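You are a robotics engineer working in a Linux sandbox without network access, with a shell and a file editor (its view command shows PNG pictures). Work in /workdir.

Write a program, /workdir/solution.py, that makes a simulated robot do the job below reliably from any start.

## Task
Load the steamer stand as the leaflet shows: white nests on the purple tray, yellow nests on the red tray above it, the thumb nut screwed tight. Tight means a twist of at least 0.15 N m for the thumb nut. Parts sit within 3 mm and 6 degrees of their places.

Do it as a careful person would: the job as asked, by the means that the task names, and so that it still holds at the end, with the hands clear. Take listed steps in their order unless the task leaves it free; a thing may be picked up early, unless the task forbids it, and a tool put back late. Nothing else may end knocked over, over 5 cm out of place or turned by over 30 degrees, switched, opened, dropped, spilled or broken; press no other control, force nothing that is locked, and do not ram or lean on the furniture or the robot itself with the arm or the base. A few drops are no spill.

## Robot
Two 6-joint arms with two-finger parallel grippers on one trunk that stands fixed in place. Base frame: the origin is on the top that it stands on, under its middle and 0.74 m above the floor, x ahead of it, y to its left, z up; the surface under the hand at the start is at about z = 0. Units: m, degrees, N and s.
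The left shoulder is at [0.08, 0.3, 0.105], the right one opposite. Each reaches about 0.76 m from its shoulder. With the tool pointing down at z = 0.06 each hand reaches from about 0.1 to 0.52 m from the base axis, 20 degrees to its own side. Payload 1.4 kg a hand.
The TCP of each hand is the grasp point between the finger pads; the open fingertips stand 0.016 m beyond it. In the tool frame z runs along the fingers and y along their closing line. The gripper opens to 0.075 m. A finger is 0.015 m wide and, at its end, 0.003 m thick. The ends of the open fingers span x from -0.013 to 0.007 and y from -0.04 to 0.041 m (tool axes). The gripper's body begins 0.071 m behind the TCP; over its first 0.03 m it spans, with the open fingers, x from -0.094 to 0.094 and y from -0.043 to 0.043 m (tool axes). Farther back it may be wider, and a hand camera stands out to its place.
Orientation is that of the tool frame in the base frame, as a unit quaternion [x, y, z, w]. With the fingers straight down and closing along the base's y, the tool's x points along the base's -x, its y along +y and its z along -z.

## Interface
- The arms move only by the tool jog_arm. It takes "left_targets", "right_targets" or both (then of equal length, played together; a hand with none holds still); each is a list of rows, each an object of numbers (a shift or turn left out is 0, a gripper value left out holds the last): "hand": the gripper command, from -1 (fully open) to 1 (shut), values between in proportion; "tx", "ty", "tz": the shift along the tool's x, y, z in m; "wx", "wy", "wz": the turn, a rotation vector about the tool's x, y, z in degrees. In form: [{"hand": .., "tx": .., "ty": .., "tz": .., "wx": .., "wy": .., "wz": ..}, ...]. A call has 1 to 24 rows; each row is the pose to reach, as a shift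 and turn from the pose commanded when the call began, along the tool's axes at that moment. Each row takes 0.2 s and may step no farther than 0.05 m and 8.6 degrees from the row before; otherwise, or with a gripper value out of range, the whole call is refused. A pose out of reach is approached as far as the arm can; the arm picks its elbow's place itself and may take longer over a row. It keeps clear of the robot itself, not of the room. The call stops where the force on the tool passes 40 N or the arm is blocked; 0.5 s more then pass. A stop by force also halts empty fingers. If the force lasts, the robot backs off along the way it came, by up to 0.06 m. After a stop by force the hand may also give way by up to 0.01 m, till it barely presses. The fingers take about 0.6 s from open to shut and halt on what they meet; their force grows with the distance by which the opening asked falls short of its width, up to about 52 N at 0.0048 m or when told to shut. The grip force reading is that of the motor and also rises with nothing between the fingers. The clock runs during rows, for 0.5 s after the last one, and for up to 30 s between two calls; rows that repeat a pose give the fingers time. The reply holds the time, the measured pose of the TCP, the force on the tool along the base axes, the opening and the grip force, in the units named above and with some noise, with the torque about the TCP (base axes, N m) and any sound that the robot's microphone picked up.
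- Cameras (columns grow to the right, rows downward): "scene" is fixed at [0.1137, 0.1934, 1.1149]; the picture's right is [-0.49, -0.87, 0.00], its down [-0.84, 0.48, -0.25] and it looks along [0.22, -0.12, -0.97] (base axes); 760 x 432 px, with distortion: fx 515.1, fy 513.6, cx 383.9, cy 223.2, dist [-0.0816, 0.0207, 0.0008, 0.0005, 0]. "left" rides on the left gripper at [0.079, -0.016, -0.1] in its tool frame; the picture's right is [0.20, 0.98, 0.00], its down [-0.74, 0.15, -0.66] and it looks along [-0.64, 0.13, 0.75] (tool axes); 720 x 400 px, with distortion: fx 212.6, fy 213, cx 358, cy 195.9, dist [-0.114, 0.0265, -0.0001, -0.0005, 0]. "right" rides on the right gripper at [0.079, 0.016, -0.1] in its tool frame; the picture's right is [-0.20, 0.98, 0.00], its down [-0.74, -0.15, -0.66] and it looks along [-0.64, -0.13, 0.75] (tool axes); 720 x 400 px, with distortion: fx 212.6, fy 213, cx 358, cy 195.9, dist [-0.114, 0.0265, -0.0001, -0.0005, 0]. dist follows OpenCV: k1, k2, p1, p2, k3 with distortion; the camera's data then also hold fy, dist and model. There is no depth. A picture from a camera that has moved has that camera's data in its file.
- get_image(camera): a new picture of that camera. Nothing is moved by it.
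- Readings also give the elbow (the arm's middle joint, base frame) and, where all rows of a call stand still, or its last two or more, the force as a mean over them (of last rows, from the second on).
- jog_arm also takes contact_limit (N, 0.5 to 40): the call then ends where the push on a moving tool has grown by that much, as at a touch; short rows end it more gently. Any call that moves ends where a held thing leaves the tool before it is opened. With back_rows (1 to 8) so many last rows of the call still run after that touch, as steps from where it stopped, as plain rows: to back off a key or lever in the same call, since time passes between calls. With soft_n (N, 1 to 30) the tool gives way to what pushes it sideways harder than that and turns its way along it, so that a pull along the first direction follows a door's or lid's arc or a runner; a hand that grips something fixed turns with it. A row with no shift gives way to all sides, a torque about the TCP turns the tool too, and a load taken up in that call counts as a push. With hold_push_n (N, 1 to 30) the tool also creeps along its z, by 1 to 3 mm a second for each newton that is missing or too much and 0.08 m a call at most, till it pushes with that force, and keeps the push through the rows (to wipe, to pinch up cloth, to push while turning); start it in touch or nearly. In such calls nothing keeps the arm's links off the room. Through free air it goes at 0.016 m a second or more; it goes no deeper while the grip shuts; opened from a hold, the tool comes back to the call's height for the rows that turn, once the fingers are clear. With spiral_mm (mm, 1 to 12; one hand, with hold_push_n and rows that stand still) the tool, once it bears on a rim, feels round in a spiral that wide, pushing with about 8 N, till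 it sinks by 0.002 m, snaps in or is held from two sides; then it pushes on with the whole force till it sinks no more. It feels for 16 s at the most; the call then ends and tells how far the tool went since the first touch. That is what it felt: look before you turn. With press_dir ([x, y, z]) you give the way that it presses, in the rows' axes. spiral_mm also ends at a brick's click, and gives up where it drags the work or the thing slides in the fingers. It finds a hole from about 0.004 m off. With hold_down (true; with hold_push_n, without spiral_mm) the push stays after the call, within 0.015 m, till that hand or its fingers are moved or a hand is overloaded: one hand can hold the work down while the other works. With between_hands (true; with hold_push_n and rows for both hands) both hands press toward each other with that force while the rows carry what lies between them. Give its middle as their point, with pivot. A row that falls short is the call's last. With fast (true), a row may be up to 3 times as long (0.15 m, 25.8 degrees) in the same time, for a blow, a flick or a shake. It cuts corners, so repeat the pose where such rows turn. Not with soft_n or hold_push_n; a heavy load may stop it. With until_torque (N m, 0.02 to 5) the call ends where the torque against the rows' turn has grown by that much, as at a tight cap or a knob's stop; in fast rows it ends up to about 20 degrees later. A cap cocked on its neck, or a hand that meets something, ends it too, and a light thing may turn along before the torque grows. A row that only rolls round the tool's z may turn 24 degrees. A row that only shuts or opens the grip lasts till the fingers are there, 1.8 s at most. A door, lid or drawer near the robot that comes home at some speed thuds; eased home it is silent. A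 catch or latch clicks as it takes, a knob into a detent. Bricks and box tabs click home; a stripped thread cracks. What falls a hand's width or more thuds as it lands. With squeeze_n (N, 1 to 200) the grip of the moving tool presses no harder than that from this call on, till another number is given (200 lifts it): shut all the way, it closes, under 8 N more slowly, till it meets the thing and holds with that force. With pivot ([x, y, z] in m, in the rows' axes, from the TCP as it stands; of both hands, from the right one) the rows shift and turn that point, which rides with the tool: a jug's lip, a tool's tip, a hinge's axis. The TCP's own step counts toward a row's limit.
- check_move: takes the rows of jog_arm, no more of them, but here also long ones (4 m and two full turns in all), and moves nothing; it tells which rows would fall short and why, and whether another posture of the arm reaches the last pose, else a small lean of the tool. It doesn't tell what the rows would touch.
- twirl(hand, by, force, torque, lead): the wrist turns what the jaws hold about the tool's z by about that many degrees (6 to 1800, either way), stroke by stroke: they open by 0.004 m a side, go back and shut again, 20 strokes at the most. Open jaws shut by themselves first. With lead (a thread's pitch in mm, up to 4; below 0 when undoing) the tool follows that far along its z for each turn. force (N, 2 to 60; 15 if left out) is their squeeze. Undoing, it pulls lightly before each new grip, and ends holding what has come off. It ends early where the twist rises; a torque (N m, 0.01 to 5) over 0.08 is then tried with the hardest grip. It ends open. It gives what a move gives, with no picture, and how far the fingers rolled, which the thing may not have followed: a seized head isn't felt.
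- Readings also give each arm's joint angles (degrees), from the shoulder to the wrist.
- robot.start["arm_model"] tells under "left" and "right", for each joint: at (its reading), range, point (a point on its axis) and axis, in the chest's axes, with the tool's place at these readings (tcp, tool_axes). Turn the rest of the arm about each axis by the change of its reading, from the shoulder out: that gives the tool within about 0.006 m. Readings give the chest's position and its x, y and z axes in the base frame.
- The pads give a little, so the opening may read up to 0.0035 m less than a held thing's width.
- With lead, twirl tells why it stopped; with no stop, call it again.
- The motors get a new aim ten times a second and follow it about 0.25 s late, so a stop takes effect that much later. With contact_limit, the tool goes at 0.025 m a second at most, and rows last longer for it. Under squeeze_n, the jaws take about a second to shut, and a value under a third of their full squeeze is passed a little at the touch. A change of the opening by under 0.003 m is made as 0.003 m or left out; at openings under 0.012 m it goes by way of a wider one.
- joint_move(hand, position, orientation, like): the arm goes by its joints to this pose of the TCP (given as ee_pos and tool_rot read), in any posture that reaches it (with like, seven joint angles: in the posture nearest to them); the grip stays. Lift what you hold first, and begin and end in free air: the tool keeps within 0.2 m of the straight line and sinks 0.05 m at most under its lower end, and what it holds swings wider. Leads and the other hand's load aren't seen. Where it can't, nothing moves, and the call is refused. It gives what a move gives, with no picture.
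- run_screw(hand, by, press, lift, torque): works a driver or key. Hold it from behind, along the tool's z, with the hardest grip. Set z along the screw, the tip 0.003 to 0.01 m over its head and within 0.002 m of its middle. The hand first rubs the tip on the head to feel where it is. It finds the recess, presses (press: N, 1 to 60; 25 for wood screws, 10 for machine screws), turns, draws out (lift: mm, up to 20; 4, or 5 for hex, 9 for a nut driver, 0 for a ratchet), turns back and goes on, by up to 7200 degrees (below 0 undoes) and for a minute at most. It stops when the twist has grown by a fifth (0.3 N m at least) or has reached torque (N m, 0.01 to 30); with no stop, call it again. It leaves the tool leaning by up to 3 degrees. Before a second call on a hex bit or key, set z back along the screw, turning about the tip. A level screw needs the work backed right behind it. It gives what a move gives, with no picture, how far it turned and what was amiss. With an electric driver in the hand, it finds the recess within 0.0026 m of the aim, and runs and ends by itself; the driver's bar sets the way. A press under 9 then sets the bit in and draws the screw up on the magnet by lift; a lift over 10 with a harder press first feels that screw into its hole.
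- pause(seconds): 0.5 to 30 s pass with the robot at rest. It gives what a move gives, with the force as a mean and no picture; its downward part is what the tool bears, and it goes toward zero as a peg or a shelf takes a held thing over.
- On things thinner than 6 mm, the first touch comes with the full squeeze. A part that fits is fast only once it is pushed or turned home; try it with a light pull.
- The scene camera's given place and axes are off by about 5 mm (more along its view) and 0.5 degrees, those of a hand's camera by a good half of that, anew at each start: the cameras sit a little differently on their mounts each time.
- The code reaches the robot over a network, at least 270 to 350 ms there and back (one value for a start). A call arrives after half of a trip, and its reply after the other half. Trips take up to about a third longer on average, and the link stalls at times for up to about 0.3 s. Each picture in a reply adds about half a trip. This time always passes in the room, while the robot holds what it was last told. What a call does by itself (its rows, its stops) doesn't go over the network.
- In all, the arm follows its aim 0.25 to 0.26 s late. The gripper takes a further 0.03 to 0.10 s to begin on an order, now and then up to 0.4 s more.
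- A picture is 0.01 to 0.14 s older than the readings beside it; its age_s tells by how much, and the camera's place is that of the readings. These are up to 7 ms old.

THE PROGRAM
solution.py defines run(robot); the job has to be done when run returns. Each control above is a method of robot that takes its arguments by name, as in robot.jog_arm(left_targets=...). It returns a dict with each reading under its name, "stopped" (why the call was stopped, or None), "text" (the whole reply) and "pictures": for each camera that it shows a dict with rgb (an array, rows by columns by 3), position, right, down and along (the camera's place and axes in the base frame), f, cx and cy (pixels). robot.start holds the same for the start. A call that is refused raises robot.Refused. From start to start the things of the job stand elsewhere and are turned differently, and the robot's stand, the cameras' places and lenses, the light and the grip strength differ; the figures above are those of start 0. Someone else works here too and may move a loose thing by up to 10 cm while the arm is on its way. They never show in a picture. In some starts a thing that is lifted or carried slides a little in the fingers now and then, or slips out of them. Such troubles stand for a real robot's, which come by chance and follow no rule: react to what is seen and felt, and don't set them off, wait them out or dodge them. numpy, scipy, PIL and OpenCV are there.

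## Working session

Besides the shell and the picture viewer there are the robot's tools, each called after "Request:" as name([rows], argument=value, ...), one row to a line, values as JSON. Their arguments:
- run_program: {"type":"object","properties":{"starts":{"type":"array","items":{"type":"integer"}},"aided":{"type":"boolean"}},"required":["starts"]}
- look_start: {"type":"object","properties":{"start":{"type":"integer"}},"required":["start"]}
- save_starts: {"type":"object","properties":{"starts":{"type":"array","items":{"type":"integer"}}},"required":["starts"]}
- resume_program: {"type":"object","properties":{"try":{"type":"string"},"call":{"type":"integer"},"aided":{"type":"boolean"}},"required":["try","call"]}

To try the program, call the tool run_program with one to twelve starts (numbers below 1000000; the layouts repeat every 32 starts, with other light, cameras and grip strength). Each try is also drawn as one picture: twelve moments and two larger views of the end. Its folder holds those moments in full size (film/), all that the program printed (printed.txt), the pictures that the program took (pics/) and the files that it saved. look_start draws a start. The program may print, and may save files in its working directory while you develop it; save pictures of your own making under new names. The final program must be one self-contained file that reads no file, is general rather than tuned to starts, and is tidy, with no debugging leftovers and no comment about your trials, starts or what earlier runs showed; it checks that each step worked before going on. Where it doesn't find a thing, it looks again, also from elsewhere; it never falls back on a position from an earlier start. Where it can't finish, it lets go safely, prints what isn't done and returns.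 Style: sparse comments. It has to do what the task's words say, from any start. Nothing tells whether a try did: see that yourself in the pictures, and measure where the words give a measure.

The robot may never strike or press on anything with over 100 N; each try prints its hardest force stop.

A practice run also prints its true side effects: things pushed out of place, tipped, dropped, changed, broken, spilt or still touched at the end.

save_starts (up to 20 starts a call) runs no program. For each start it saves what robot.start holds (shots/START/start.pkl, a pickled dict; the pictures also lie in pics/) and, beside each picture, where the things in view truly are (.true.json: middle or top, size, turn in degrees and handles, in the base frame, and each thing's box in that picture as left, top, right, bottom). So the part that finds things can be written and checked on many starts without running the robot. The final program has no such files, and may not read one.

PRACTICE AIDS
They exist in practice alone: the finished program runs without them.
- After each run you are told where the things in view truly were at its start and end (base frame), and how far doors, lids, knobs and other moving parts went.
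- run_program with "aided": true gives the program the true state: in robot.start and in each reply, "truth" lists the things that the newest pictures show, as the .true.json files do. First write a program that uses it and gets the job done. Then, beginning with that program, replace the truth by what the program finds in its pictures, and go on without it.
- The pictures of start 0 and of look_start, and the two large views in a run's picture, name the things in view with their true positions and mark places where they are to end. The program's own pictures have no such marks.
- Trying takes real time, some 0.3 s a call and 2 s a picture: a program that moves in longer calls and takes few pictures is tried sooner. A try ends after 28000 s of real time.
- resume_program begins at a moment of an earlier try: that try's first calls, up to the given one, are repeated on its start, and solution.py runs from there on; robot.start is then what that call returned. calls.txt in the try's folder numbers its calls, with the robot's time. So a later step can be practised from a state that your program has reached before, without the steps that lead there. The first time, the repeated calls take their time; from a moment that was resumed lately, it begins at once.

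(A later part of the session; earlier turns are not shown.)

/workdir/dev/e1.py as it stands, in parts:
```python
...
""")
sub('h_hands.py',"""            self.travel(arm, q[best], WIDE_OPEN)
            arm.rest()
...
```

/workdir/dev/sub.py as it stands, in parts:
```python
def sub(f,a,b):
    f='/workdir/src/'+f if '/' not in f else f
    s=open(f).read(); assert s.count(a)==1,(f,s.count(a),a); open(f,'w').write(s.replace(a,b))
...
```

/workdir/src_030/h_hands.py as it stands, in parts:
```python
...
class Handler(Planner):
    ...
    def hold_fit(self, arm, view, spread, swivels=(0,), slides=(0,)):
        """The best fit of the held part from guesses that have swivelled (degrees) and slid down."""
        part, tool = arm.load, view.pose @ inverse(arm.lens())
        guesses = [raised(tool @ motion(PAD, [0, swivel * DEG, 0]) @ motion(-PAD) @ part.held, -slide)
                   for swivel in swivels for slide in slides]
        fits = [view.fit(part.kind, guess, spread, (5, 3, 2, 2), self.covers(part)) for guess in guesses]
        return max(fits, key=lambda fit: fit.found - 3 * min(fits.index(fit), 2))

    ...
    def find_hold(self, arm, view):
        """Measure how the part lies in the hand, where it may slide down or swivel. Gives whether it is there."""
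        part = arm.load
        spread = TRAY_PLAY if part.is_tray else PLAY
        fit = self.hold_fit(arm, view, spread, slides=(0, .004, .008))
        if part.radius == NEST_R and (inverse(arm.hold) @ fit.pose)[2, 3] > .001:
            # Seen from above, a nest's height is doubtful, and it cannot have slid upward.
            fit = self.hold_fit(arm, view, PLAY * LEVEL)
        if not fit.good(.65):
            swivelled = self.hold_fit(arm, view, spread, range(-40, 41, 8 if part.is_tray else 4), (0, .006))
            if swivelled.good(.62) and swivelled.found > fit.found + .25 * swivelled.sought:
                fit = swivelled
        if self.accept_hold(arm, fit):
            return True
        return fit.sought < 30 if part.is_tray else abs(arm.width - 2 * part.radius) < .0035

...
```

```bash
cd /workdir && cat src/g_plan.py src/i_nut.py src/j_job.py
```

```text
# ---------------------------------------------------------------- choosing grips

PAD = np.array([0, 0, .008])
TILTS, TURNS = np.arange(-30, 51, 5) * DEG, np.arange(36) * 10 * DEG
HOVER = .04
# Height of the pads on each kind of part, its width there, the squeeze (N) and the opening to take it.
GRIPS = {**dict.fromkeys(('purple', 'red'), (.042, 2 * HUB_R, 30, WIDE_OPEN)),
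         **dict.fromkeys(('white', 'yellow'), (.0152, 2 * NEST_R, 5, WIDE_OPEN)),
         'nut': (.016, 2 * NUT_R, 10, .054)}


def grip_pose(kind, turn, tilt):
    """The tool's pose in the frame of the part that it holds.

    Fingers that point back toward the arm's foot stay short of the part's middle and use their corners.
    """
    short = np.interp(tilt, [-30 * DEG, -15 * DEG], [.009, 0])[..., None] * polar(turn)
    return tool_pose(GRIPS[kind][0] * UP + short, turn, tilt) @ motion(-PAD)


class Seat:
    """A place for a part: on another part (`base`), or on the table. It is neared from `lift` above."""

    def __init__(self, base, offset, lift=HOVER):
        self.base, self.offset, self.lift = base, offset, lift
        self.height = offset[2, 3] + (base.seat.height if base and base.seat else 0)

    @property
    def pose(self):
        return self.offset if self.base is None else self.base.pose @ self.offset


class Planner(Cell):
    """Which arm takes which part, how, and to where."""

    def rate(self, arm, T, lift, width, without):
        """Cost of each tool pose and of the way down to it from `lift` above."""
        cost = np.full(T.shape[:-2], np.inf)
        out = T[..., :3, 3] - arm.base
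        roll = wrap(heading_of(T) - bearing_of(out))
        use = (np.abs(roll) < 125 * DEG) & (norm(out) < .7)
        if not use.any():
            return cost
        low, reached = arm.solve(T[use])
        high, also = arm.solve(raised(T[use], lift), low)
        use[use] = reached = reached & also
        if not use.any():
            return cost
        Q = np.linspace(low[reached], high[reached], 3)
        gap = self.room.clearance(arm, Q, width, without=without, table=.015, alone=True).min(0)
        tight = np.where(gap > .002, ((.02 - gap).clip(0) / .008) ** 2, np.inf)
        cramped = (1 - np.minimum(Q - arm.low, arm.high - Q).min((0, 2)) / (12 * DEG)).clip(0) ** 2
        stretched = ((50 * DEG - Q[..., 2].min(0)).clip(0) / (12 * DEG)) ** 2
        fingers = T[use][:, :3, 2]
        slanted = 5 * (1 + fingers[:, 2]) + 6 * (-.18 - (fingers * polar(heading_of(T[use]))).sum(1)).clip(0)
        blind = 3 * self.blind(arm, T[use], without)
        tried = sum(1.5 * np.exp(-(norm(Q[0] - q) / (20 * DEG)) ** 2) for who, q in self.mishaps if who is arm)
        cost[use] = tight + 2 * cramped + stretched + slanted + blind + tried + (roll[use] / (110 * DEG)) ** 2
        return cost

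    def blind(self, arm, T, without):
        """At which tool poses something stands between the camera and the fingers."""
        eyes, pads = (T @ arm.lens())[:, :3, 3], (T @ motion(PAD))[:, :3, 3]
        cylinders = np.array(self.room.obstacles(arm, without, alone=True)) + [0, 0, .008, 0, .003]
        return hidden(pads + .033 * unit(eyes - pads), eyes, cylinders)

    def pick_costs(self, arm, part, pose):
        T = pose @ grip_pose(part.kind, TURNS, TILTS[:, None])
        edge_on = (TILTS[:, None] / (5 * DEG) - 6).clip(0) * (part.kind == 'nut')
        return self.rate(arm, T, HOVER, GRIPS[part.kind][3], [part] + self.under(pose)) + edge_on

    def under(self, pose):
        return [self.top(), self.all_of('stand')[0]] if pose[2, 3] > DISC_Z - .005 else []

    def place_costs(self, arm, kind, seat, grips):
        return self.rate(arm, seat.pose @ grips, seat.lift, GRIPS[kind][1] + .008, self.under(seat.pose))

    def seat_costs(self, arm, kind, seat):
        """For each grip (tilt, turn), the cost of the best way to bring the part to its seat."""
        costs = self.place_costs(arm, kind, seat, grip_pose(kind, TURNS, TILTS[:, None]))
        if kind in ('white', 'yellow') and seat.base:
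            # A hand that is tilted far sees its nest edge-on.
            costs += 1.5 * (TILTS[:, None] / (5 * DEG) - 7).clip(0) ** 2
        ways = 4 if kind in ('purple', 'red') and seat.base else len(TURNS)
        return np.tile(costs.reshape(len(TILTS), ways, -1).min(1), ways)

    def table_seats(self, part, between):
        """Free places on the table for this part, those nearest to the point `between` first."""
        x, y = grid(np.arange(.16, .5, .02), np.arange(self.span[0] + part.radius, self.span[1] - part.radius, .02))
        spots = vec(x, y, 0)
        gap = np.minimum(looked_up(self.room.clutter, spots), self.room.leaflet_gap(spots) - .05)
        for other in self.parts:
            if other is not part:
                gap = np.minimum(gap, norm((spots - other.place)[:, :2]) - other.radius - .015 * (other.kind == 'stand'))
        for arm in self.arms.values():
            gap = np.minimum(gap, norm(spots - arm.base) - .08)
        gap -= part.radius
        cost = np.where(gap > .008, norm(spots - between) + 5 * (.04 - gap).clip(0), np.inf)
        seats = []
        while len(seats) < 12 and np.isfinite(cost.min()):
            seats.append(Seat(None, upright(spots[cost.argmin()])))
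            cost[norm(spots - spots[cost.argmin()]) < .05] = np.inf
        return seats

    def stopover(self, part, picks, near, onward, enough):
        """The best place on the table for a part to wait: its whole cost, the seat, and the cost of each grip."""
        best = np.inf, None, None
        for seat in self.table_seats(part, near):
            there = picks + [self.seat_costs(arm, part.kind, seat) for arm in self.arms.values()]
            cost = there.min() + onward(seat.pose)
            if cost < best[0]:
                best = cost, seat, there
            if best[0] < enough:
                break
        return best

    def move(self, part, seat, costs):
        if not np.isfinite(costs.min()):
            raise Trouble(f'no way to bring the {NAMES[part.kind]} to its place')
        k, tilt, turn = np.unravel_index(costs.argmin(), costs.shape)
        note('chosen', part.kind, list(self.arms)[k], 'tilt %.0f' % (TILTS[tilt] / DEG), 'cost %.1f' % costs.min(), part.place, '->', seat.pose[:3, 3])  #D
        return list(self.arms.values())[k], part, grip_pose(part.kind, TURNS[turn], TILTS[tilt]), seat

    def all_pick_costs(self, part, pose):
        return np.array([self.pick_costs(arm, part, pose) for arm in self.arms.values()])

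    def front_of(self, costs):
        """The spot before the arm that has the lowest of these costs."""
        return list(self.arms.values())[costs.min((1, 2)).argmin()].base + [.26, 0, 0]

    def plan(self, kind):
        """The next move as (arm, part, grip, seat). Its seat is on the table if the part must change hands or grip."""
        parts, seats = self.loose(kind), self.seats_for(kind)
        picks = np.array([self.all_pick_costs(part, part.pose) for part in parts])
        places = np.array([[self.seat_costs(arm, kind, seat) for arm in self.arms.values()] for seat in seats])
        direct = picks[:, None] + places
        relayed = picks.min((1, 2, 3))[:, None] + places.min((1, 2, 3)) + 6
        costs = np.minimum(direct.min((2, 3, 4)), relayed)
        pairs = zip(*linear_sum_assignment(np.minimum(costs, 1e3)))
        i, j = min(pairs, key=lambda pair: costs[pair] - .9 * min(50, places[pair[1]].min()))
        note('plan', kind, np.round(direct.min((2, 3, 4)), 1).tolist(), np.round(relayed, 1).tolist(), i, j)  #D
        if direct[i, j].min() > relayed[i, j]:
            cost, seat, there = self.stopover(
                parts[i], picks[i], (self.front_of(picks[i]) + self.front_of(places[j])) / 2,
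                lambda pose: (self.all_pick_costs(parts[i], pose) + places[j]).min(), relayed[i, j])
            if cost + 2 < direct[i, j].min():
                return self.move(parts[i], seat, there)
        return self.move(parts[i], seats[j], direct[i, j])

    def make_room(self):
        """A move for a part that would be hard to get at once the trays are on the stand, or None."""
        stud = Seat(self.all_of('stand')[0], upright((DISC_Z + 2 * TRAY_H) * UP))
        onto_stud = np.array([self.seat_costs(arm, 'nut', stud) for arm in self.arms.values()])

        def later(part, pose):
            heights = [DISC_Z + .005, DISC_Z + TRAY_H + .005][:1 if part.kind == 'white' else 2]
            self.parts += [Part('red', upright(self.top().place * [1, 1, 0] + height * UP)) for height in heights]
            costs = self.all_pick_costs(part, pose)
            del self.parts[-len(heights):]
            return (costs + onto_stud).min() - onto_stud.min() if part.kind == 'nut' else costs.min()

        for part in self.loose('white') + self.loose('yellow') + self.loose('nut'):
            if norm((part.place - self.top().place)[:2]) < .28 and (stay := later(part, part.pose)) > 3:
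                picks = self.all_pick_costs(part, part.pose)
                note('hemmed in', part.kind, part.place, 'now %.1f later %.1f' % (picks.min(), stay))  #D
                if picks.min() + 2 < stay:
                    cost, seat, there = self.stopover(part, picks, self.front_of(picks), lambda pose: later(part, pose), picks.min() + 1)
                    if cost + 1 < stay:
                        return self.move(part, seat, there)

    def seats_for(self, kind):
        """The seats of this kind that are still empty."""
        top = self.top()
        if kind in ('white', 'yellow'):
            taken = [part.seat.offset[:3, 3] for part in self.stack if part.kind == kind]
            return [Seat(top, upright(pocket + (FLOOR_Z + .0007) * UP), .035) for pocket in pockets(np.eye(4))
                    if all(norm((pocket - place)[:2]) > .01 for place in taken)]
        seat = Seat(top, upright((TRAY_H if top.is_tray else DISC_Z) * UP, top.square))
        seat.lift = STUD_Z + .012 - seat.height
        return [seat]


# ---------------------------------------------------------------- the thumb nut

NUT_OPENING = GRIPS['nut'][3]


class Screwer(Handler):
    """The arms cannot point straight down at the stud, so a tilted hand swings round it, stroke by stroke."""

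    def seat_nut(self, arm, seat):
        nut, tray = arm.load, seat.base
        turn = self.best_turn(arm, seat)

        def goal(height, aside=np.zeros(3)):
            return motion(aside) @ raised(seat.pose @ turn @ inverse(nut.held), height - seat.height)

        tray.mark = None
        self.check_hold(arm, self.approach(arm, tray, inverse(tray.pose) @ goal(STUD_Z + .018)))
        for aside in SEARCH:
            arm.hover(goal(STUD_Z - .001, aside), .008)
            self.check_hold(arm, self.confirm(arm, tray, .005))
            if self.start_on_stud(arm, goal(STUD_Z - .001, aside)):
                break
        else:
            raise Trouble('the thumb nut does not go over the stud')
        arm.glide(goal(THREAD_Z - .002), .02, free=False)
        arm.rest()
        self.let_go(arm, .002)
        seat.offset, nut.seat = raised(seat.offset, THREAD_Z - seat.height), seat
        self.stack.append(nut)
        self.nut_gap(self.confirm(arm, tray, .005))
        arm.glide(raised(arm.tool(), .02), width=NUT_OPENING)

    def nut_gap(self, view):
        """How far the nut stands above the red tray's hub."""
        nut = self.all_of('nut')[0]
        fit = view.fit('nut', nut.pose, np.array([.0007, .0007, .003, DEG, DEG, .001]), (4, 3, 2, 2))
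        if fit.good(.5, 20):
            nut.seat.offset[2, 3] = max(TRAY_H, (inverse(nut.seat.base.pose) @ view.pose @ fit.pose)[2, 3])
            self.update()
        note('gap', fit.found, fit.sought, '%.2f' % (((inverse(nut.seat.base.pose) @ view.pose @ fit.pose)[2, 3] - TRAY_H) * 1000), against_truth(self, nut), against_truth(self, self.top()))  #D
        return nut.seat.offset[2, 3] - TRAY_H

    def nut_grasp(self, heading, tilt):
        return upright(self.all_of('nut')[0].place) @ grip_pose('nut', heading, tilt)

    def best_swing(self):
        """The arm, tilt and first heading that give the longest clockwise stroke, and its angle."""
        nut, options = self.all_of('nut')[0], []
        for arm in self.arms.values():
            headings = bearing_of(nut.place - arm.base) + np.arange(80, -81, -5) * DEG
            tilts = TILTS[TILTS > 17 * DEG]
            costs = self.rate(arm, self.nut_grasp(headings, tilts[:, None]), .004, NUT_OPENING + .006, [nut, self.top()])
            for tilt, row in zip(tilts, costs):
                fine = row < 1.6 + 5 * (1 - np.cos(tilt))
                for first, last in np.flatnonzero(np.diff(np.r_[0, fine, 0])).reshape(-1, 2):
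                    if last - first > 6:
                        options.append((arm, tilt, headings[first], headings[first] - headings[last - 1]))
        if not options:
            raise Trouble('no hand can turn the thumb nut')
        return max(options, key=lambda option: option[3] - option[1])

    def swing(self, arm, start, angle, speed, **options):
        """Turn the tool from the pose `start` round the stud."""
        axis = self.top().place
        turns = upright(axis, np.linspace(0, angle, 3 + int(abs(angle) / (2 * DEG)))) @ motion(-axis)
        path, reached = arm.solve(turns @ start, margin=DEG)
        if not reached.all():
            raise OutOfReach(f'the {arm.name} arm cannot swing round the stud')
        arm.follow(path, speed, **options)

    def stroke(self, arm, tilt, heading, angle, speed, torque):
        """Take the nut from `heading` and turn it. Gives whether the twist rose to `torque`, and the gap before."""
        nut, here = self.all_of('nut')[0], heading_of(arm.tool())
        self.swing(arm, self.nut_grasp(here, tilt), wrap(heading - here), .22)
        gap = self.nut_gap(self.confirm(arm, self.top(), .006))
        arm.settle(self.nut_grasp(heading, tilt), PAD, (.0015, .002, 2 * DEG), tries=2)
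        arm.grip(0, 30)
        if arm.width < 2 * NUT_R - .006:
            self.lose(nut)
            raise Trouble('the thumb nut is not on the stud')
        resisted = False
        try:
            self.swing(arm, raised(arm.tool(), .002 * np.sign(angle)), angle, speed, free=False, until_torque=torque)
        except Resisted:
            resisted = True
        note('stroke', 'width %.1f' % (arm.width * 1000), 'turned %.0f' % (wrap(heading_of(arm.tool()) - heading) / DEG), resisted, arm.reply[arm.name + '_moment'], arm.reply[arm.name + '_ft_force'], against_truth(self, nut))  #D
        arm.grip(NUT_OPENING)
        if arm.adrift:
            arm.find_aim()
        return resisted, gap

    def tighten(self):
        """Run the nut down in quick strokes, then twist it slowly to twice the torque that counts as tight."""
        tray = self.top()
        arm, tilt, heading, angle = self.best_swing()
        note('swing', arm.name, np.array([tilt, heading, angle]) / DEG)  #D
        middle = heading - angle / 2
        self.approach(arm, tray, inverse(tray.pose) @ raised(self.nut_grasp(middle, tilt), .025), NUT_OPENING)
        arm.glide(self.nut_grasp(middle, tilt))
        for _ in range(int(3600 * DEG / angle)):
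            snug, gap = self.stroke(arm, tilt, heading, -angle, .2, .2)
            if snug and gap > .0025:
                print('the thumb nut binds before it is down; turning it back')
                self.stroke(arm, tilt, heading - angle, angle, .2, .4)
            elif snug and self.stroke(arm, tilt, middle + 12 * DEG, -24 * DEG, .042, .3)[0]:
                self.tight = True
                return arm.glide(raised(arm.tool(), .025))
        raise Trouble('the thumb nut does not come tight')


# ---------------------------------------------------------------- the job

ORDER = ('purple', 'white', 'red', 'yellow', 'nut')


class Job(Screwer):
    """The steps in the leaflet's order, each tried again when it goes wrong."""

    def __init__(self, robot):
        super().__init__(robot)
        self.ready = self.tight = self.checked = False
        self.calibrations = 0

    def left_to_do(self):
        return [kind for kind in ORDER if sum(part.kind == kind for part in self.stack) < WANTED[kind]]

    def still_holds(self, arm):
        part = arm.load
        if part is not None and arm.width < GRIPS[part.kind][1] - .005:
            print(f'the {NAMES[part.kind]} has slipped out of the hand')
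            self.lose(part)
            arm.load = None
        return arm.load is not None

    def back_off(self, arm):
        """After a trouble, draw the hand up from whatever it is near."""
        if arm.adrift:
            arm.call('pause', seconds=1.)
            arm.aim = arm.q.copy()
        self.update()
        holds, here = self.still_holds(arm), arm.tool()
        rise = .04 * (here[2, 3] < .19 and self.room.clearance(arm, arm.q[None])[0] < .02)
        if holds and arm.load.is_tray and norm((here[:3, 3] - self.top().place)[:2]) < .03:
            rise = STUD_Z + .012 - arm.load.place[2]
        if not holds and arm.width < WIDE_OPEN - .02:
            arm.grip(arm.width + .012)
        if arm.own_gap(arm.q, arm.hand()) < .02:
            out = polar(heading_of(here))
            out *= np.sign(out @ (here[:3, 3] - arm.base))
            arm.send(arm.line(motion(.025 * out + .02 * UP) @ here, 6)[1:] + arm.aim - arm.q)
        if arm.adrift:
            arm.find_aim()
        if rise > .003:
            try:
                arm.glide(raised(arm.tool(), rise), .04, free=False)
            except OutOfReach:
                arm.glide_shoulder(arm.lowered(arm.q, np.zeros(3), here[2, 3] + rise)[1])

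    def recover(self):
        """Get both hands empty and clear, and see how things stand."""
        for arm in self.arms.values():
            self.back_off(arm)
        for arm in self.arms.values():
            self.put_aside(arm)
        self.take_stock()

    def put_aside(self, arm):
        part = arm.load
        if part is None:
            return
        self.find_hold(arm, self.look(arm))
        for seat in self.table_seats(part, part.home):
            grips = upright(np.zeros(3), TURNS) @ inverse(part.held)
            if np.isfinite(self.place_costs(arm, part.kind, seat, grips).min()):
                return self.set_down(arm, seat)
        raise Trouble(f'there is no place to put the {NAMES[part.kind]} down')

    def get_ready(self):
        """Find the parts and calibrate both arms on the trays, which must stay put meanwhile."""
        self.survey.clear()
        self.parts.clear()
        self.search(LARGE)
        for arm in self.arms.values():
            self.calibrate(arm)
        self.take_stock()
        note('misses', len(self.survey.marks), (self.survey.misses() * 1000).round(1))  #D
        self.calibrations += 1
        faults = len(self.survey.marks) - len(LARGE) + (self.survey.misses() > .005).sum()
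        if faults > self.calibrations // 3:
            raise Moved('something has moved while the arms were calibrated')
        self.ready = True

    def choose(self, kind):
        self.search(['stand', kind])
        for _ in range(4):
            arm, part, grip, seat = kind in ('purple', 'red') and self.make_room() or self.plan(kind)
            if seat.base and part.is_tray:
                self.study_stand(arm)
                if self.left_to_do()[0] != kind:
                    raise Trouble('a nest is out of its ring')
                arm, part, grip, seat = self.plan(kind)
            try:
                part.home = part.place * [1, 1, 0]
                self.pick(arm, part, grip)
                return arm, seat
            except (Moved, OutOfReach):
                if arm.load is not None:
                    raise
                self.back_off(arm)
        raise Trouble(f'the {NAMES[kind]} keeps moving')

    def carry(self):
        """Bring the next part to its seat, or to where the other hand can take it."""
        arm, seat = self.choose(self.left_to_do()[0])
        if seat.base is None:
            self.set_down(arm, seat)
        elif arm.load.is_tray:
            self.seat_tray(arm, seat)
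        else:
            put = self.seat_nut if arm.load.kind == 'nut' else self.seat_nest
            try:
                put(arm, seat)
            except Moved:
                self.back_off(arm)
                if arm.load is not None:
                    put(arm, seat)

    def check(self):
        """Look over the finished stand once more, and take the hands away."""
        self.study_stand(min(self.arms.values(), key=lambda arm: norm(arm.tool()[:3, 3] - self.top().place)))
        for arm in self.arms.values():
            self.park(arm)
        self.checked = not self.left_to_do()

    def work(self):
        troubles = 0
        for _ in range(70):
            try:
                if troubles:
                    self.recover()
                elif not self.ready:
                    self.rise()
                if not self.ready:
                    self.get_ready()
                elif self.left_to_do():
                    self.carry()
                elif not self.tight:
                    self.tighten()
                else:
                    self.check()
                troubles = 0
                self.mishaps.clear()
                checkpoint(self, '%02d' % (len(self.stack) + self.tight))  #D
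            except (Trouble, np.linalg.LinAlgError) as trouble:
                print(trouble)
                note('TROUBLE', trouble, traceback.format_exc().splitlines()[-7:-2:2])  #D
                troubles += 1
                self.mishaps += [(arm, arm.q) for arm in self.arms.values()] * (not isinstance(trouble, Moved))
            if self.checked or troubles == 8:
                return

    def give_up(self):
        """Put down what is held and take the hands away, as far as that can be done."""
        for arm in self.arms.values():
            for step in (self.back_off, self.put_aside, self.park):
                try:
                    step(arm)
                except Trouble as trouble:
                    print(trouble)
        undone = [f'the {NAMES[kind]} is not in place' for kind in self.left_to_do()]
        undone += ['the thumb nut is not tight'] * (not self.tight)
        print('Not done: ' + ('; '.join(undone) or 'the last look at the stand'))


def run(robot):
    job = Job(robot)
    try:
        job.work()
    finally:
        if job.checked:
            print('The stand is loaded and the thumb nut is tight.')
        else:
            job.give_up()
```

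```bash
cd /workdir && cat src/c_see.py src/d_map.py; cat dev/build.py dev/score.py dev/sub.py
```

```text
# ---------------------------------------------------------------- pictures

WOOD = np.array([150., 128., 95.])


def camera_pose(picture):
    return from_axes(picture['position'], [picture['right'], picture['down'], picture['along']])


def sample(image, pixels, how=cv2.INTER_LINEAR):
    flat = pixels.reshape(len(pixels), -1, 2).astype(np.float32)
    values = cv2.remap(image, flat[..., 0], flat[..., 1], how, borderMode=cv2.BORDER_REPLICATE)
    return values.reshape(pixels.shape[:-1] + image.shape[2:])


def blur(image, sigma):
    return cv2.GaussianBlur(image, (0, 0), sigma)


def wall(eye, middle, radius, low, high, outward, count, foot=None):
    """Where a round wall is seen to meet what lies outside (1) or inside (-1) it.

    Gives points, their tangents and the way toward that side.
    """
    out = polar(np.arange(count) * 2 * np.pi / count)
    top = middle + radius * out + high * UP
    bottom = middle + (foot or radius) * out + low * UP
    seen = ((eye - top) * out).sum(1) * outward > -((foot or radius) - radius) * (eye - top)[:, 2] / (high - low)
    return np.where(seen[:, None], bottom, top), np.cross(UP, out), out * outward


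def hidden(points, eye, cylinders):
    """Which points lie behind any of the upright cylinders (x, y, radius, bottom, top)."""
    if not len(cylinders):
        return np.zeros(len(points), bool)
    x, y, radius, bottom, top = np.asarray(cylinders, float).T[..., None]
    ray = eye - points
    ends = np.sort([(level - points[:, 2]) / (ray[:, 2] + 1e-9) for level in (bottom, top)], 0).clip(0, 1)
    offset = vec(x, y) - points[:, :2]
    along = np.clip((offset * ray[:, :2]).sum(-1) / (norm(ray[:, :2]) ** 2 + 1e-12), *ends)
    return ((norm(offset - along[..., None] * ray[:, :2]) < radius) & (ends[1] > ends[0])).any(0)


def pockets(tray):
    return apply(tray, POCKET_AT * polar(np.arange(4) * np.pi / 2))


def tray_edges(eye):
    rings = [wall(eye, middle, radius, FLOOR_Z, RING_Z, side, 40)
             for middle in pockets(np.eye(4)) for radius, side in ((RING_IN, -1), (RING_OUT, 1))]
    points, along, out = (np.vstack(part) for part in zip(*rings))
    level_with_rim = points + (eye - points) * ((RIM_Z - points[:, 2]) / (eye[2] - points[:, 2] + 1e-9))[:, None]
    seen = norm(level_with_rim[:, :2]) < FLOOR_R
    return points[seen], along[seen], out[seen]


def laden_tray_edges(eye):
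    """With the rim, for views in which nests hide most of the rings."""
    rim = wall(eye, 0, FLOOR_R - .0005, FLOOR_Z, RIM_Z - .0012, -1, 60)
    return [np.vstack(parts) for parts in zip(tray_edges(eye), rim)]


def outline(radius, low, high, foot=None):
    def edges(eye):
        points, along, out = wall(eye, 0, radius, low, high, 1, 90, foot)
        return points, along, -out
    return edges


def nut_edges(eye):
    cap, stem = outline(.0168, .007, .0228)(eye), outline(.009, 0, .007)(eye)
    angles, heights = grid(bearing_of(eye) + np.array([-1, 1]) * np.arccos(min(1, NUT_R / norm(eye[:2]))),
                           np.linspace(.009, .021, 1 + int(14 * norm(unit(eye)[:2]) ** 2)))
    flanks = NUT_R * polar(angles) + heights[:, None] * UP, 0 * polar(angles) + UP, -polar(angles)
    free = np.r_[~hidden(cap[0] + .03 * unit(cap[0] - eye), eye, [(0, 0, .009, 0, .007)]), heights > 0,
                 ~hidden(stem[0], eye, [(0, 0, .0175, .006, .0228)]) & (np.arange(90) % 2 == 0)]
    return [np.vstack(parts)[free] for parts in zip(cap, flanks, stem)]


EDGES = {'purple': tray_edges, 'red': tray_edges, 'stand': outline(.0797, DISC_Z - .001, DISC_Z),
         'white': outline(NEST_R, 0, NEST_H, .0272), 'yellow': outline(NEST_R, 0, NEST_H, .0272),
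         'nut': nut_edges, 'laden': laden_tray_edges}


# A colour mix in which each kind is brighter than its surround, and how far inside (px) its edge then shows.
# The nut may be brighter or darker: it has two mixes, in which any step counts.
MIXES = {**dict.fromkeys(('purple', 'red', 'laden'), ((1, -1, 0), 0)), 'stand': ((-1, 0, 1.5), .15),
         'white': ((-1, .3, 1.1), 0), 'yellow': ((0, 1, -1.4), .6), 'nut': (((1, 1.5), (0, 0), (0, -1.5)), .5)}


def likeness(rgb, kind):
    """For each pixel, from 0 to 1, how much its colour is that of this kind of part."""
    red, green, blue = np.moveaxis(rgb, -1, 0)

    def over(value, level, soft):
        return np.clip((value - level) / soft + .5, 0, 1)

    if kind in ('purple', 'red'):
        purple = over(blue - green, .3 * (red - green), 4)
        return over(red, 1.6 * green + 8, 8) * over(blue, green - 8, 4) * (purple if kind == 'purple' else 1 - purple)
    if kind == 'yellow':
        return over(green, 1.9 * blue + 8, 15) * over(green, .5 * red, 10)
    plain = over(green, .76 * red, 8) * over(1.12 * red + 4, green, 6)
    grey = over(blue / (red + 2), .74, .08) * plain
    if kind == 'nut':
        return np.maximum(grey * over(170, red, 50), plain * over(62, red, 20))
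    return grey * over(red, 85 if kind == 'white' else 50, 30)


class Fit:
    """A part's pose in a camera's frame, with the equations (lhs @ twist = rhs) that its edges give."""

    def __init__(self, pose, lhs, rhs, found, sought):
        self.pose, self.lhs, self.rhs, self.found, self.sought = pose, lhs, rhs, found, sought

    def good(self, share=.5, least=25):
        return self.found >= max(least, share * self.sought)


class View:
    """A hand's picture, with the best present guess at its camera's pose."""

    def __init__(self, arm, picture):
        self.arm, self.q, self.pose = arm, arm.q, arm.eye(arm.q)
        self.rgb = picture['rgb'].astype(np.float32) * arm.gains
        self.focal = np.array([picture['f'], picture.get('fy', picture['f'])])
        self.middle = np.array([picture['cx'], picture['cy']])
        self.bend = np.array(picture.get('dist', np.zeros(5)), float)
        self.size = np.array(self.rgb.shape[1::-1])
        self.clear = np.ones(self.rgb.shape[:2], np.uint8)

    def project(self, points):
        """Pixels of points given in the camera's frame."""
        flat = points[..., :2] / np.maximum(points[..., 2:], 1e-3)
        x, y = flat[..., 0], flat[..., 1]
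        rr = np.minimum(x * x + y * y, 1.6 * norm(self.size / 2 / self.focal) ** 2)
        k1, k2, p1, p2, k3 = self.bend
        skew = vec(2 * p1 * x * y + p2 * (rr + 2 * x * x), p1 * (rr + 2 * y * y) + 2 * p2 * x * y).clip(-.05, .05)
        return ((flat * (1 + rr * (k1 + rr * (k2 + rr * k3)))[..., None] + skew) * self.focal + self.middle).clip(-9999, 9999)

    def pixels(self, points):
        return self.project((points - self.pose[:3, 3]) @ self.pose[:3, :3])

    def shows(self, pixels, border=2):
        inside = ((pixels > border) & (pixels < self.size - 1 - border)).all(-1)
        column, row = np.moveaxis(np.clip(np.round(pixels), 0, self.size - 1).astype(int), -1, 0)
        return inside & (self.clear[row, column] > 0)

    def cover(self, centres, radii):
        """Mark the part of the picture that these spheres take up."""
        local = apply(inverse(self.pose), centres)
        for point, radius in zip(local, radii):
            if point[2] > radius + .01:
                across = unit(np.cross(point, [1., 0, 0]))
                round_it = polar(np.arange(12) * np.pi / 6)[:, :2] @ np.array([across, np.cross(unit(point), across)])
                cv2.fillConvexPoly(self.clear, self.project(point + radius * round_it).round().astype(np.int32), 0)

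    def plan(self, cells, covers=()):
        """The colours at these points of a level plane, and how well each is seen."""
        pixels, rays = self.pixels(cells), self.pose[:3, 3] - cells
        margin = sample(blur(self.clear.astype(np.float32), 3), pixels) ** 8
        weight = self.shows(pixels) * margin * (rays[..., 2] / norm(rays) ** 2) ** 2
        weight[weight > 0] *= ~hidden(cells[weight > 0], self.pose[:3, 3], covers)
        return sample(self.rgb, pixels), weight

    def edge_shifts(self, image, pixels, tangent, normal, span):
        """How far along each normal the image rises most steeply, and how steeply."""
        offsets = np.arange(-span - 2, span + 2.01, .25)
        strip = pixels[:, None, None] + offsets[:, None, None] * normal[:, None, None]
        profile = sample(image, strip + np.array([-.8, 0, .8])[:, None] * tangent[:, None, None], cv2.INTER_CUBIC)
        slope = np.gradient(cv2.GaussianBlur(profile.mean(2), (13, 1), 2.2), .25, axis=1)
        if slope.ndim > 2:
            slope = norm(slope)
            slope -= 1.5 * np.percentile(slope, 20)
        peak = 8 + (slope * np.exp(-.25 * (offsets / span) ** 2))[:, 8:-8].argmax(1)
        height = slope[np.arange(len(peak)), peak]
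        weight = (slope - .6 * height[:, None]).clip(0) * (np.abs(offsets - offsets[peak, None]) < 2)
        return weight @ offsets / (weight.sum(1) + 1e-9), height

    def snap(self, kind, guess, reach=.024):
        """Shift a guess on its level to where the part's outline lies on the most edges."""
        image = blur(self.rgb @ np.array(MIXES[kind][0], np.float32), 1).reshape(*self.clear.shape, -1)
        points, along, inward = EDGES[kind](apply(inverse(guess), self.pose[:3, 3]))
        normal = self.across(inverse(self.pose) @ guess, points, along, inward)[2]
        shifts = vec(*grid(*[np.linspace(-reach, reach, 33)] * 2), 0)
        pixels = self.pixels(apply(guess, points) + shifts[:, None])
        step = sample(image, pixels + 2 * normal) - sample(image, pixels - 2 * normal)
        rise = norm(step) if step.shape[-1] > 1 else step[..., 0]
        return motion(shifts[(np.tanh(rise / 20) * self.shows(pixels)).sum(1).argmax()]) @ guess

    def across(self, pose, points, along, inward):
        """Pixels, tangents and inward normals of an outline that has this pose in the camera's frame."""
        pixels = self.project(apply(pose, points))
        tangent, inner = (self.project(apply(pose, points + 1e-4 * way)) - pixels for way in (along, inward))
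        normal = unit(tangent)[:, ::-1] * [1, -1]
        return pixels, unit(tangent), normal * np.sign((inner * normal).sum(1))[:, None]

    def fit(self, kind, guess, spread, spans, covers=()):
        """Move a part's outline from `guess` onto its edges in the picture."""
        mix, inset = MIXES[kind]
        image = self.rgb @ np.array(mix, np.float32)
        prior = np.r_[spread, .25] ** -2.
        first = pose = inverse(self.pose) @ guess
        for span in spans:
            points, along, inward = EDGES[kind](inverse(pose)[:3, 3])
            if len(points) < 9:
                return Fit(first, None, None, 0, 0)
            pixels, tangent, normal = self.across(pose, points, along, inward)
            sought = self.shows(pixels + 2 * normal) & self.shows(pixels - 2 * normal)
            sought &= ~hidden(apply(self.pose @ pose, points), self.pose[:3, 3], covers)
            shift, height = self.edge_shifts(image, pixels + inset * normal, tangent, normal, span)
            use = sought & (height > 2) & (np.abs(shift) < span)
            moved = self.project(apply(pose @ motion(1e-5 * np.eye(6)[:, :3], 1e-5 * np.eye(6)[:, 3:]), points))
            J, shift = np.c_[((moved - pixels) * normal).sum(-1).T / 1e-5, np.ones(len(points))][use], shift[use]
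            pull, step = np.r_[twist(inverse(pose) @ first), 0] * prior, np.zeros(7)
            for softness in np.array([2, 1, .5, .3, .3]) * span:
                trust = (1 + ((shift - J @ step) / softness) ** 2) ** -2. / .45 ** 2
                lhs, rhs = J.T * trust @ J, J.T * trust @ shift
                step = np.linalg.solve(lhs + np.diag(prior), rhs + pull)
            pose = pose @ motion(step[:3], step[3:6])
        blend = lhs[:6, 6] / (lhs[6, 6] + prior[6])
        lhs, rhs = lhs[:6, :6] - np.outer(blend, lhs[6, :6]), rhs[:6] - blend * rhs[6]
        return Fit(pose, lhs, rhs - lhs @ step[:6], int((np.abs(shift - J @ step) < .7).sum()), int(sought.sum()))


def disc(radius, step, hole=-1.):
    reach = np.arange(-int(radius / step) - 1, int(radius / step) + 2) * step
    distance = np.hypot(reach[:, None], reach)
    return (np.clip((radius - distance) / step + .5, 0, 1) * np.clip((distance - hole) / step + .5, 0, 1)).astype(np.float32)


def mean_under(kernel, image, valid):
    """Mean of the valid pixels under the kernel, and the share of them that is valid."""
    share, total = (cv2.filter2D(layer.astype(np.float32), -1, kernel / kernel.sum(), borderType=cv2.BORDER_CONSTANT)
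                    for layer in (valid, image * valid))
    return total / np.maximum(share, 1e-3), share


def fused(views, cells, measure, covers=()):
    """The mean over the views of some measures of colour at each cell, and where any view shows it."""
    total, weights = 0, 1e-9
    for view in views:
        rgb, weight = view.plan(cells, covers)
        total, weights = total + np.array(measure(rgb)) * weight, weights + weight
    return *(total / weights), weights > .02


def wood_gains(views):
    """Factors that bring a camera's colours to those in which the table has the colour WOOD."""
    cells = vec(np.arange(.1, .55, .005)[:, None], np.arange(-.55, .55, .005), 0)
    return WOOD / np.median(np.vstack([rgb[weight > .5] for rgb, weight in (view.plan(cells) for view in views)]), 0)


FACES = {'purple': (FLOOR_R, .007), 'red': (FLOOR_R, .007), 'stand': (DISC_R, DISC_Z),
         'white': (NEST_R, .012), 'yellow': (NEST_R, .012), 'nut': (NUT_R, .017)}


def spot(views, kind, near, reach, z=0., covers=()):
    """Scores and rough poses of what looks like this kind of part within `reach` of a place."""
    def measure(rgb):
        like = likeness(rgb, kind)
        other = np.maximum(like, likeness(rgb, 'white')) if kind in ('yellow', 'nut') else like
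        return like, other, rgb[..., 1] / (rgb[..., 0] + 10)

    radius, height = FACES[kind]
    step = .002 if reach < .3 else .003
    x, y = np.array(near)[:2, None] + np.arange(-reach - radius - .03, reach + radius + .03, step)
    x = x[(x > -.1) & (x < .9)]
    covers = [cylinder for cylinder in covers if cylinder[4] > z + height + .005]
    like, other, pale, valid = fused(views, vec(x[:, None], y, z + height), measure, covers)
    inside, share = mean_under(disc(radius - .002, step), like, valid)
    gap = .012 if len(views) > 1 else .004 + .008 * norm(views[0].pose[:2, 3] - near[:2]) / views[0].pose[2, 3]
    outside, seen = mean_under(disc(radius + gap + .012, step, radius + gap), other, valid)
    score = (inside - outside) * np.sqrt(np.minimum(share, 2 * seen).clip(0)) * (share > .35)
    score[np.hypot(x[:, None] - near[0], y - near[1]) > reach] = 0
    found = []
    while len(found) < 12 and score.max() > .2:
        i, j = np.unravel_index(score.argmax(), score.shape)
        found.append((float(score[i, j]), upright([x[i], y[j], z])))
        score[np.hypot(x[:, None] - x[i], y - y[j]) < 1.7 * radius] = 0
    if found and kind in ('purple', 'red'):
        dx, dy, yaw = grid(np.arange(-.016, .017, .002), np.arange(-.016, .017, .002), np.arange(0, 90, 3) * DEG)
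        poses = upright(found[0][1][:3, 3] + vec(dx, dy, 0), yaw)
        rings = (pockets(np.eye(4))[:, None] + .0314 * polar(np.arange(16) * np.pi / 8)).reshape(-1, 3)
        ridge = mean_under(disc(.003, step), pale, valid)[0] - mean_under(disc(.012, step), pale, valid)[0]
        cells = (apply(poses, rings)[..., 1::-1] - [y[0], x[0]]) / step
        return [(found[0][0], poses[sample(ridge * valid, cells).mean(1).argmax()])]
    return found


POST_YAWS = np.arange(90) * DEG


def post_votes(view, place):
    """How well the edges of the stand's square post fit each of POST_YAWS."""
    toward = (view.pose[:3, 3] - place) * [1, 1, 0]
    across = np.cross(UP, unit(toward))
    offsets = np.arange(-.014, .0141, .0001)
    pixels = view.pixels(place + np.arange(DISC_Z + .008, POST_Z - .002, .001)[:, None, None] * UP + offsets[:, None] * across)
    rows = view.shows(pixels).all(1)
    if rows.sum() < 30:
        return 0 * POST_YAWS
    strip = cv2.GaussianBlur(sample(np.log(view.rgb + 10), pixels[rows], cv2.INTER_CUBIC), (0, 0), 2, sigmaY=1.5)
    slope = np.gradient(strip, axis=1)
    edge = np.sqrt(norm(slope) + 2 * np.abs(slope[..., 0] - slope[..., 2])).mean(0)
    edge -= blur(edge[None], 15)[0]
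    corners = POST_HALF * 2 ** .5 * polar(POST_YAWS[:, None] + (np.arange(4) + .5) * np.pi / 2)
    nearness = corners @ unit(toward)
    sideways = corners @ across / (1 - nearness / norm(toward))
    in_sight = nearness > nearness.min(1, keepdims=True)
    slips = np.arange(-.0025, .0026, .0001)[:, None, None]
    votes = (np.interp(sideways + slips, offsets, edge) * in_sight).sum(-1) - 2 * (slips[..., 0] / .01) ** 2 * edge.std()
    return votes.max(0) / edge.std()


# ---------------------------------------------------------------- calibration

class Mark:
    """A part during one spell in which it does not move."""

    def __init__(self, pose, height):
        self.pose = self.first = upright(np.r_[pose[:2, 3], height], yaw_of(pose))


class Survey:
    """Least squares over the errors of both arms and the poses of all marks."""

    MARK_SPREAD = np.array([.05, .05, .0003, .1 * DEG, .1 * DEG, .5])

    def __init__(self, arms):
        self.slots = {arm: i * len(ARM_SPREAD) + np.arange(len(ARM_SPREAD)) for i, arm in enumerate(arms)}
        self.spread = np.tile(ARM_SPREAD, len(self.slots))
        self.clear()

    def clear(self):
        self.covariance = self.given_marks = np.diag(self.spread ** 2)
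        self.marks, self.sightings = [], []
        for arm in self.slots:
            arm.errors[:] = 0

    def columns(self, arm, mark):
        return np.r_[self.slots[arm], len(self.spread) + 6 * self.marks.index(mark) + np.arange(6)]

    def doubt(self, view, pose, mark=None):
        """Spread of the pose in which the view shows a thing that stands at `pose`, or this mark."""
        J, columns = view.arm.sensitivity(view.q, pose)[1], self.slots[view.arm]
        if mark:
            J, columns = np.c_[J, np.eye(6)], self.columns(view.arm, mark)
        return np.sqrt((J @ self.covariance[np.ix_(columns, columns)] * J).sum(-1))

    def novelty(self, arm, q, pose):
        """How much a sighting from each of these postures would tell that is not yet known."""
        J = arm.sensitivity(q, pose)[1] / np.repeat([.0005, .15 * DEG], 3)[:, None]
        known = self.given_marks[np.ix_(self.slots[arm], self.slots[arm])]
        return np.linalg.slogdet(np.eye(6) + J @ known @ np.swapaxes(J, -1, -2))[1]

    def misses(self):
        """How far aside of its mark each sighting points."""
        return np.array([norm(np.cross(unit(seen[:3, 3]), (inverse(arm.eye(q)) @ mark.pose)[:3, 3]))
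                         for arm, q, mark, seen, _, _ in self.sightings])

    def add(self, view, mark, fit):
        sight = inverse(fit.pose)[:3, 3]
        coarse = max(1, (norm(sight) / .28) ** 3)
        noise = np.diag(np.r_[[.0002 ** 2] * 3, [(.08 * DEG) ** 2] * 3])
        noise[:3, :3] += .0003 ** 2 * np.outer(unit(sight), unit(sight))
        keep = np.linalg.inv(np.eye(6) + fit.lhs @ noise * coarse ** 2)
        self.sightings.append((view.arm, view.q, mark, fit.pose, keep @ fit.lhs, keep @ fit.rhs))
        if mark not in self.marks:
            self.marks.append(mark)
        self.solve()
        view.pose = view.arm.eye(view.q)

    def solve(self):
        count = len(self.spread)
        for turn in range(4):
            lhs = np.diag(np.r_[self.spread, np.tile(self.MARK_SPREAD, len(self.marks))] ** -2.)
            rhs = lhs @ np.concatenate([-arm.errors for arm in self.slots]
                                       + [twist(inverse(mark.pose) @ mark.first) for mark in self.marks])
            for arm in self.slots:
                mine = [s for s in self.sightings if s[0] is arm]
                if not mine:
                    continue
                seen, slopes = arm.sensitivity(np.array([s[1] for s in mine]), np.array([s[2].pose for s in mine]))
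                for sighting, pose, slope in zip(mine, seen, slopes):
                    _, _, mark, measured, weight, pull = sighting
                    miss = twist(inverse(measured) @ pose)
                    fresh = turn < 2 and sighting is self.sightings[-1]
                    trust = 1 if fresh else 1 / (1 + max(0, miss @ weight @ miss - 2 * miss @ pull) / 25)
                    J, columns = np.c_[slope, np.eye(6)], self.columns(arm, mark)
                    lhs[np.ix_(columns, columns)] += trust * J.T @ weight @ J
                    rhs[columns] += trust * J.T @ (pull - weight @ miss)
            step = np.linalg.solve(lhs, rhs)
            for arm, slot in self.slots.items():
                arm.errors += step[slot]
            for mark, change in zip(self.marks, step[count:].reshape(-1, 6)):
                mark.pose = mark.pose @ motion(change[:3], change[3:])
        self.covariance = np.linalg.inv(lhs)
        self.given_marks = np.linalg.inv(lhs[:count, :count])
import glob,sys,re
src=''.join(open(f).read() for f in sorted(glob.glob('/workdir/src/[a-y]_*.py')))
if sys.argv[1]=='final':
    src=''.join(l for l in src.splitlines(True) if not l.rstrip().endswith('#D'))
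else:
    src+=open('/workdir/dev/debug.py').read()
    if sys.argv[1]!='dev': src+='\n\n'+open(sys.argv[1]).read()
    src+='\n\nrun = spied(run)\n'
open('/workdir/solution.py','w').write(src); compile(src,'solution.py','exec')
import pickle,glob,sys,numpy as np,re
# true end state from the logged truth (aided runs): each pocket's last seen nest
for d in sorted(glob.glob('/workdir/runs/%s_*'%sys.argv[1])):
    st,L=pickle.load(open(d+'/log.pkl','rb'))
    last={}
    for i,(n,k,r) in enumerate(L):
        T=r.get('truth') or []
        for tray,nest,z in (('purple l','white n',.047),('red l','yellow n',.097)):
            t=[x for x in T if x['name'].startswith(tray) and x['centre'][2]>.05 and x['centre'][2]<z+.012]
            if not t: continue
            t=t[0]; last[tray]=t
            for x in T:
                if x['name'].startswith(nest) and abs(x['centre'][2]-z)<.008 and np.hypot(*np.subtract(x['centre'],t['centre'])[:2])<.1:
                    a=np.radians(t['yaw']+np.arange(4)*90); P=np.array(t['centre'][:2])+.058*np.c_[np.cos(a),np.sin(a)]
                    dd=np.linalg.norm(P-x['centre'][:2],axis=1); last[nest,int(dd.argmin())]=(dd.min()*1000,(x['centre'][2]-z)*1000,x['tilt'],i+1)
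        for x in T:
            if x['name'].startswith('thumb'): last['nut']=x
    out=[]
    for nest in('white n','yellow n'):
        for j in range(4):
            v=last.get((nest,j)); out.append('MISSING' if v is None else ('%.0f'%v[0] if v[0]<2.6 and abs(v[1])<1.5 and v[2]<3 else 'BAD(%.1f z%.0f t%d #%d)'%v))
        out.append('|')
    N=open(d+'/notes.txt').read()
    print(d.split('/')[-1],' '.join(out),'tray tilts',[last.get(k,{}).get('tilt') for k in('purple l','red l')],'nut z',last['nut']['centre'][2],'stud tries',N.count('on stud'),'lowered',N.count('lowered'),'troubles',re.findall(r'(#\d+) TROUBLE',N))
def sub(f,a,b):
    f='/workdir/src/'+f if '/' not in f else f
    s=open(f).read(); assert s.count(a)==1,(f,s.count(a),a); open(f,'w').write(s.replace(a,b))
def between(f,a,b,new):
    f='/workdir/src/'+f if '/' not in f else f
    s=open(f).read(); i=s.index(a); j=s.index(b,i) if b else len(s); open(f,'w').write(s[:i]+new+s[j:])
```

```bash
cd /workdir && python - <<'E'
exec(open('dev/sub.py').read())
sub('h_hands.py',"""            swivelled = self.hold_fit(arm, view, spread, range(-40, 41, 8 if part.is_tray else 4), (0, .006))
""","""            swivels = [angle for angle in range(-40, 41, 8 if part.is_tray else 4) if abs(angle) > 4]
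            swivelled = self.hold_fit(arm, view, spread, swivels, (0, .006))
""")
E
python dev/build.py dev
```

```text
(no output)
```

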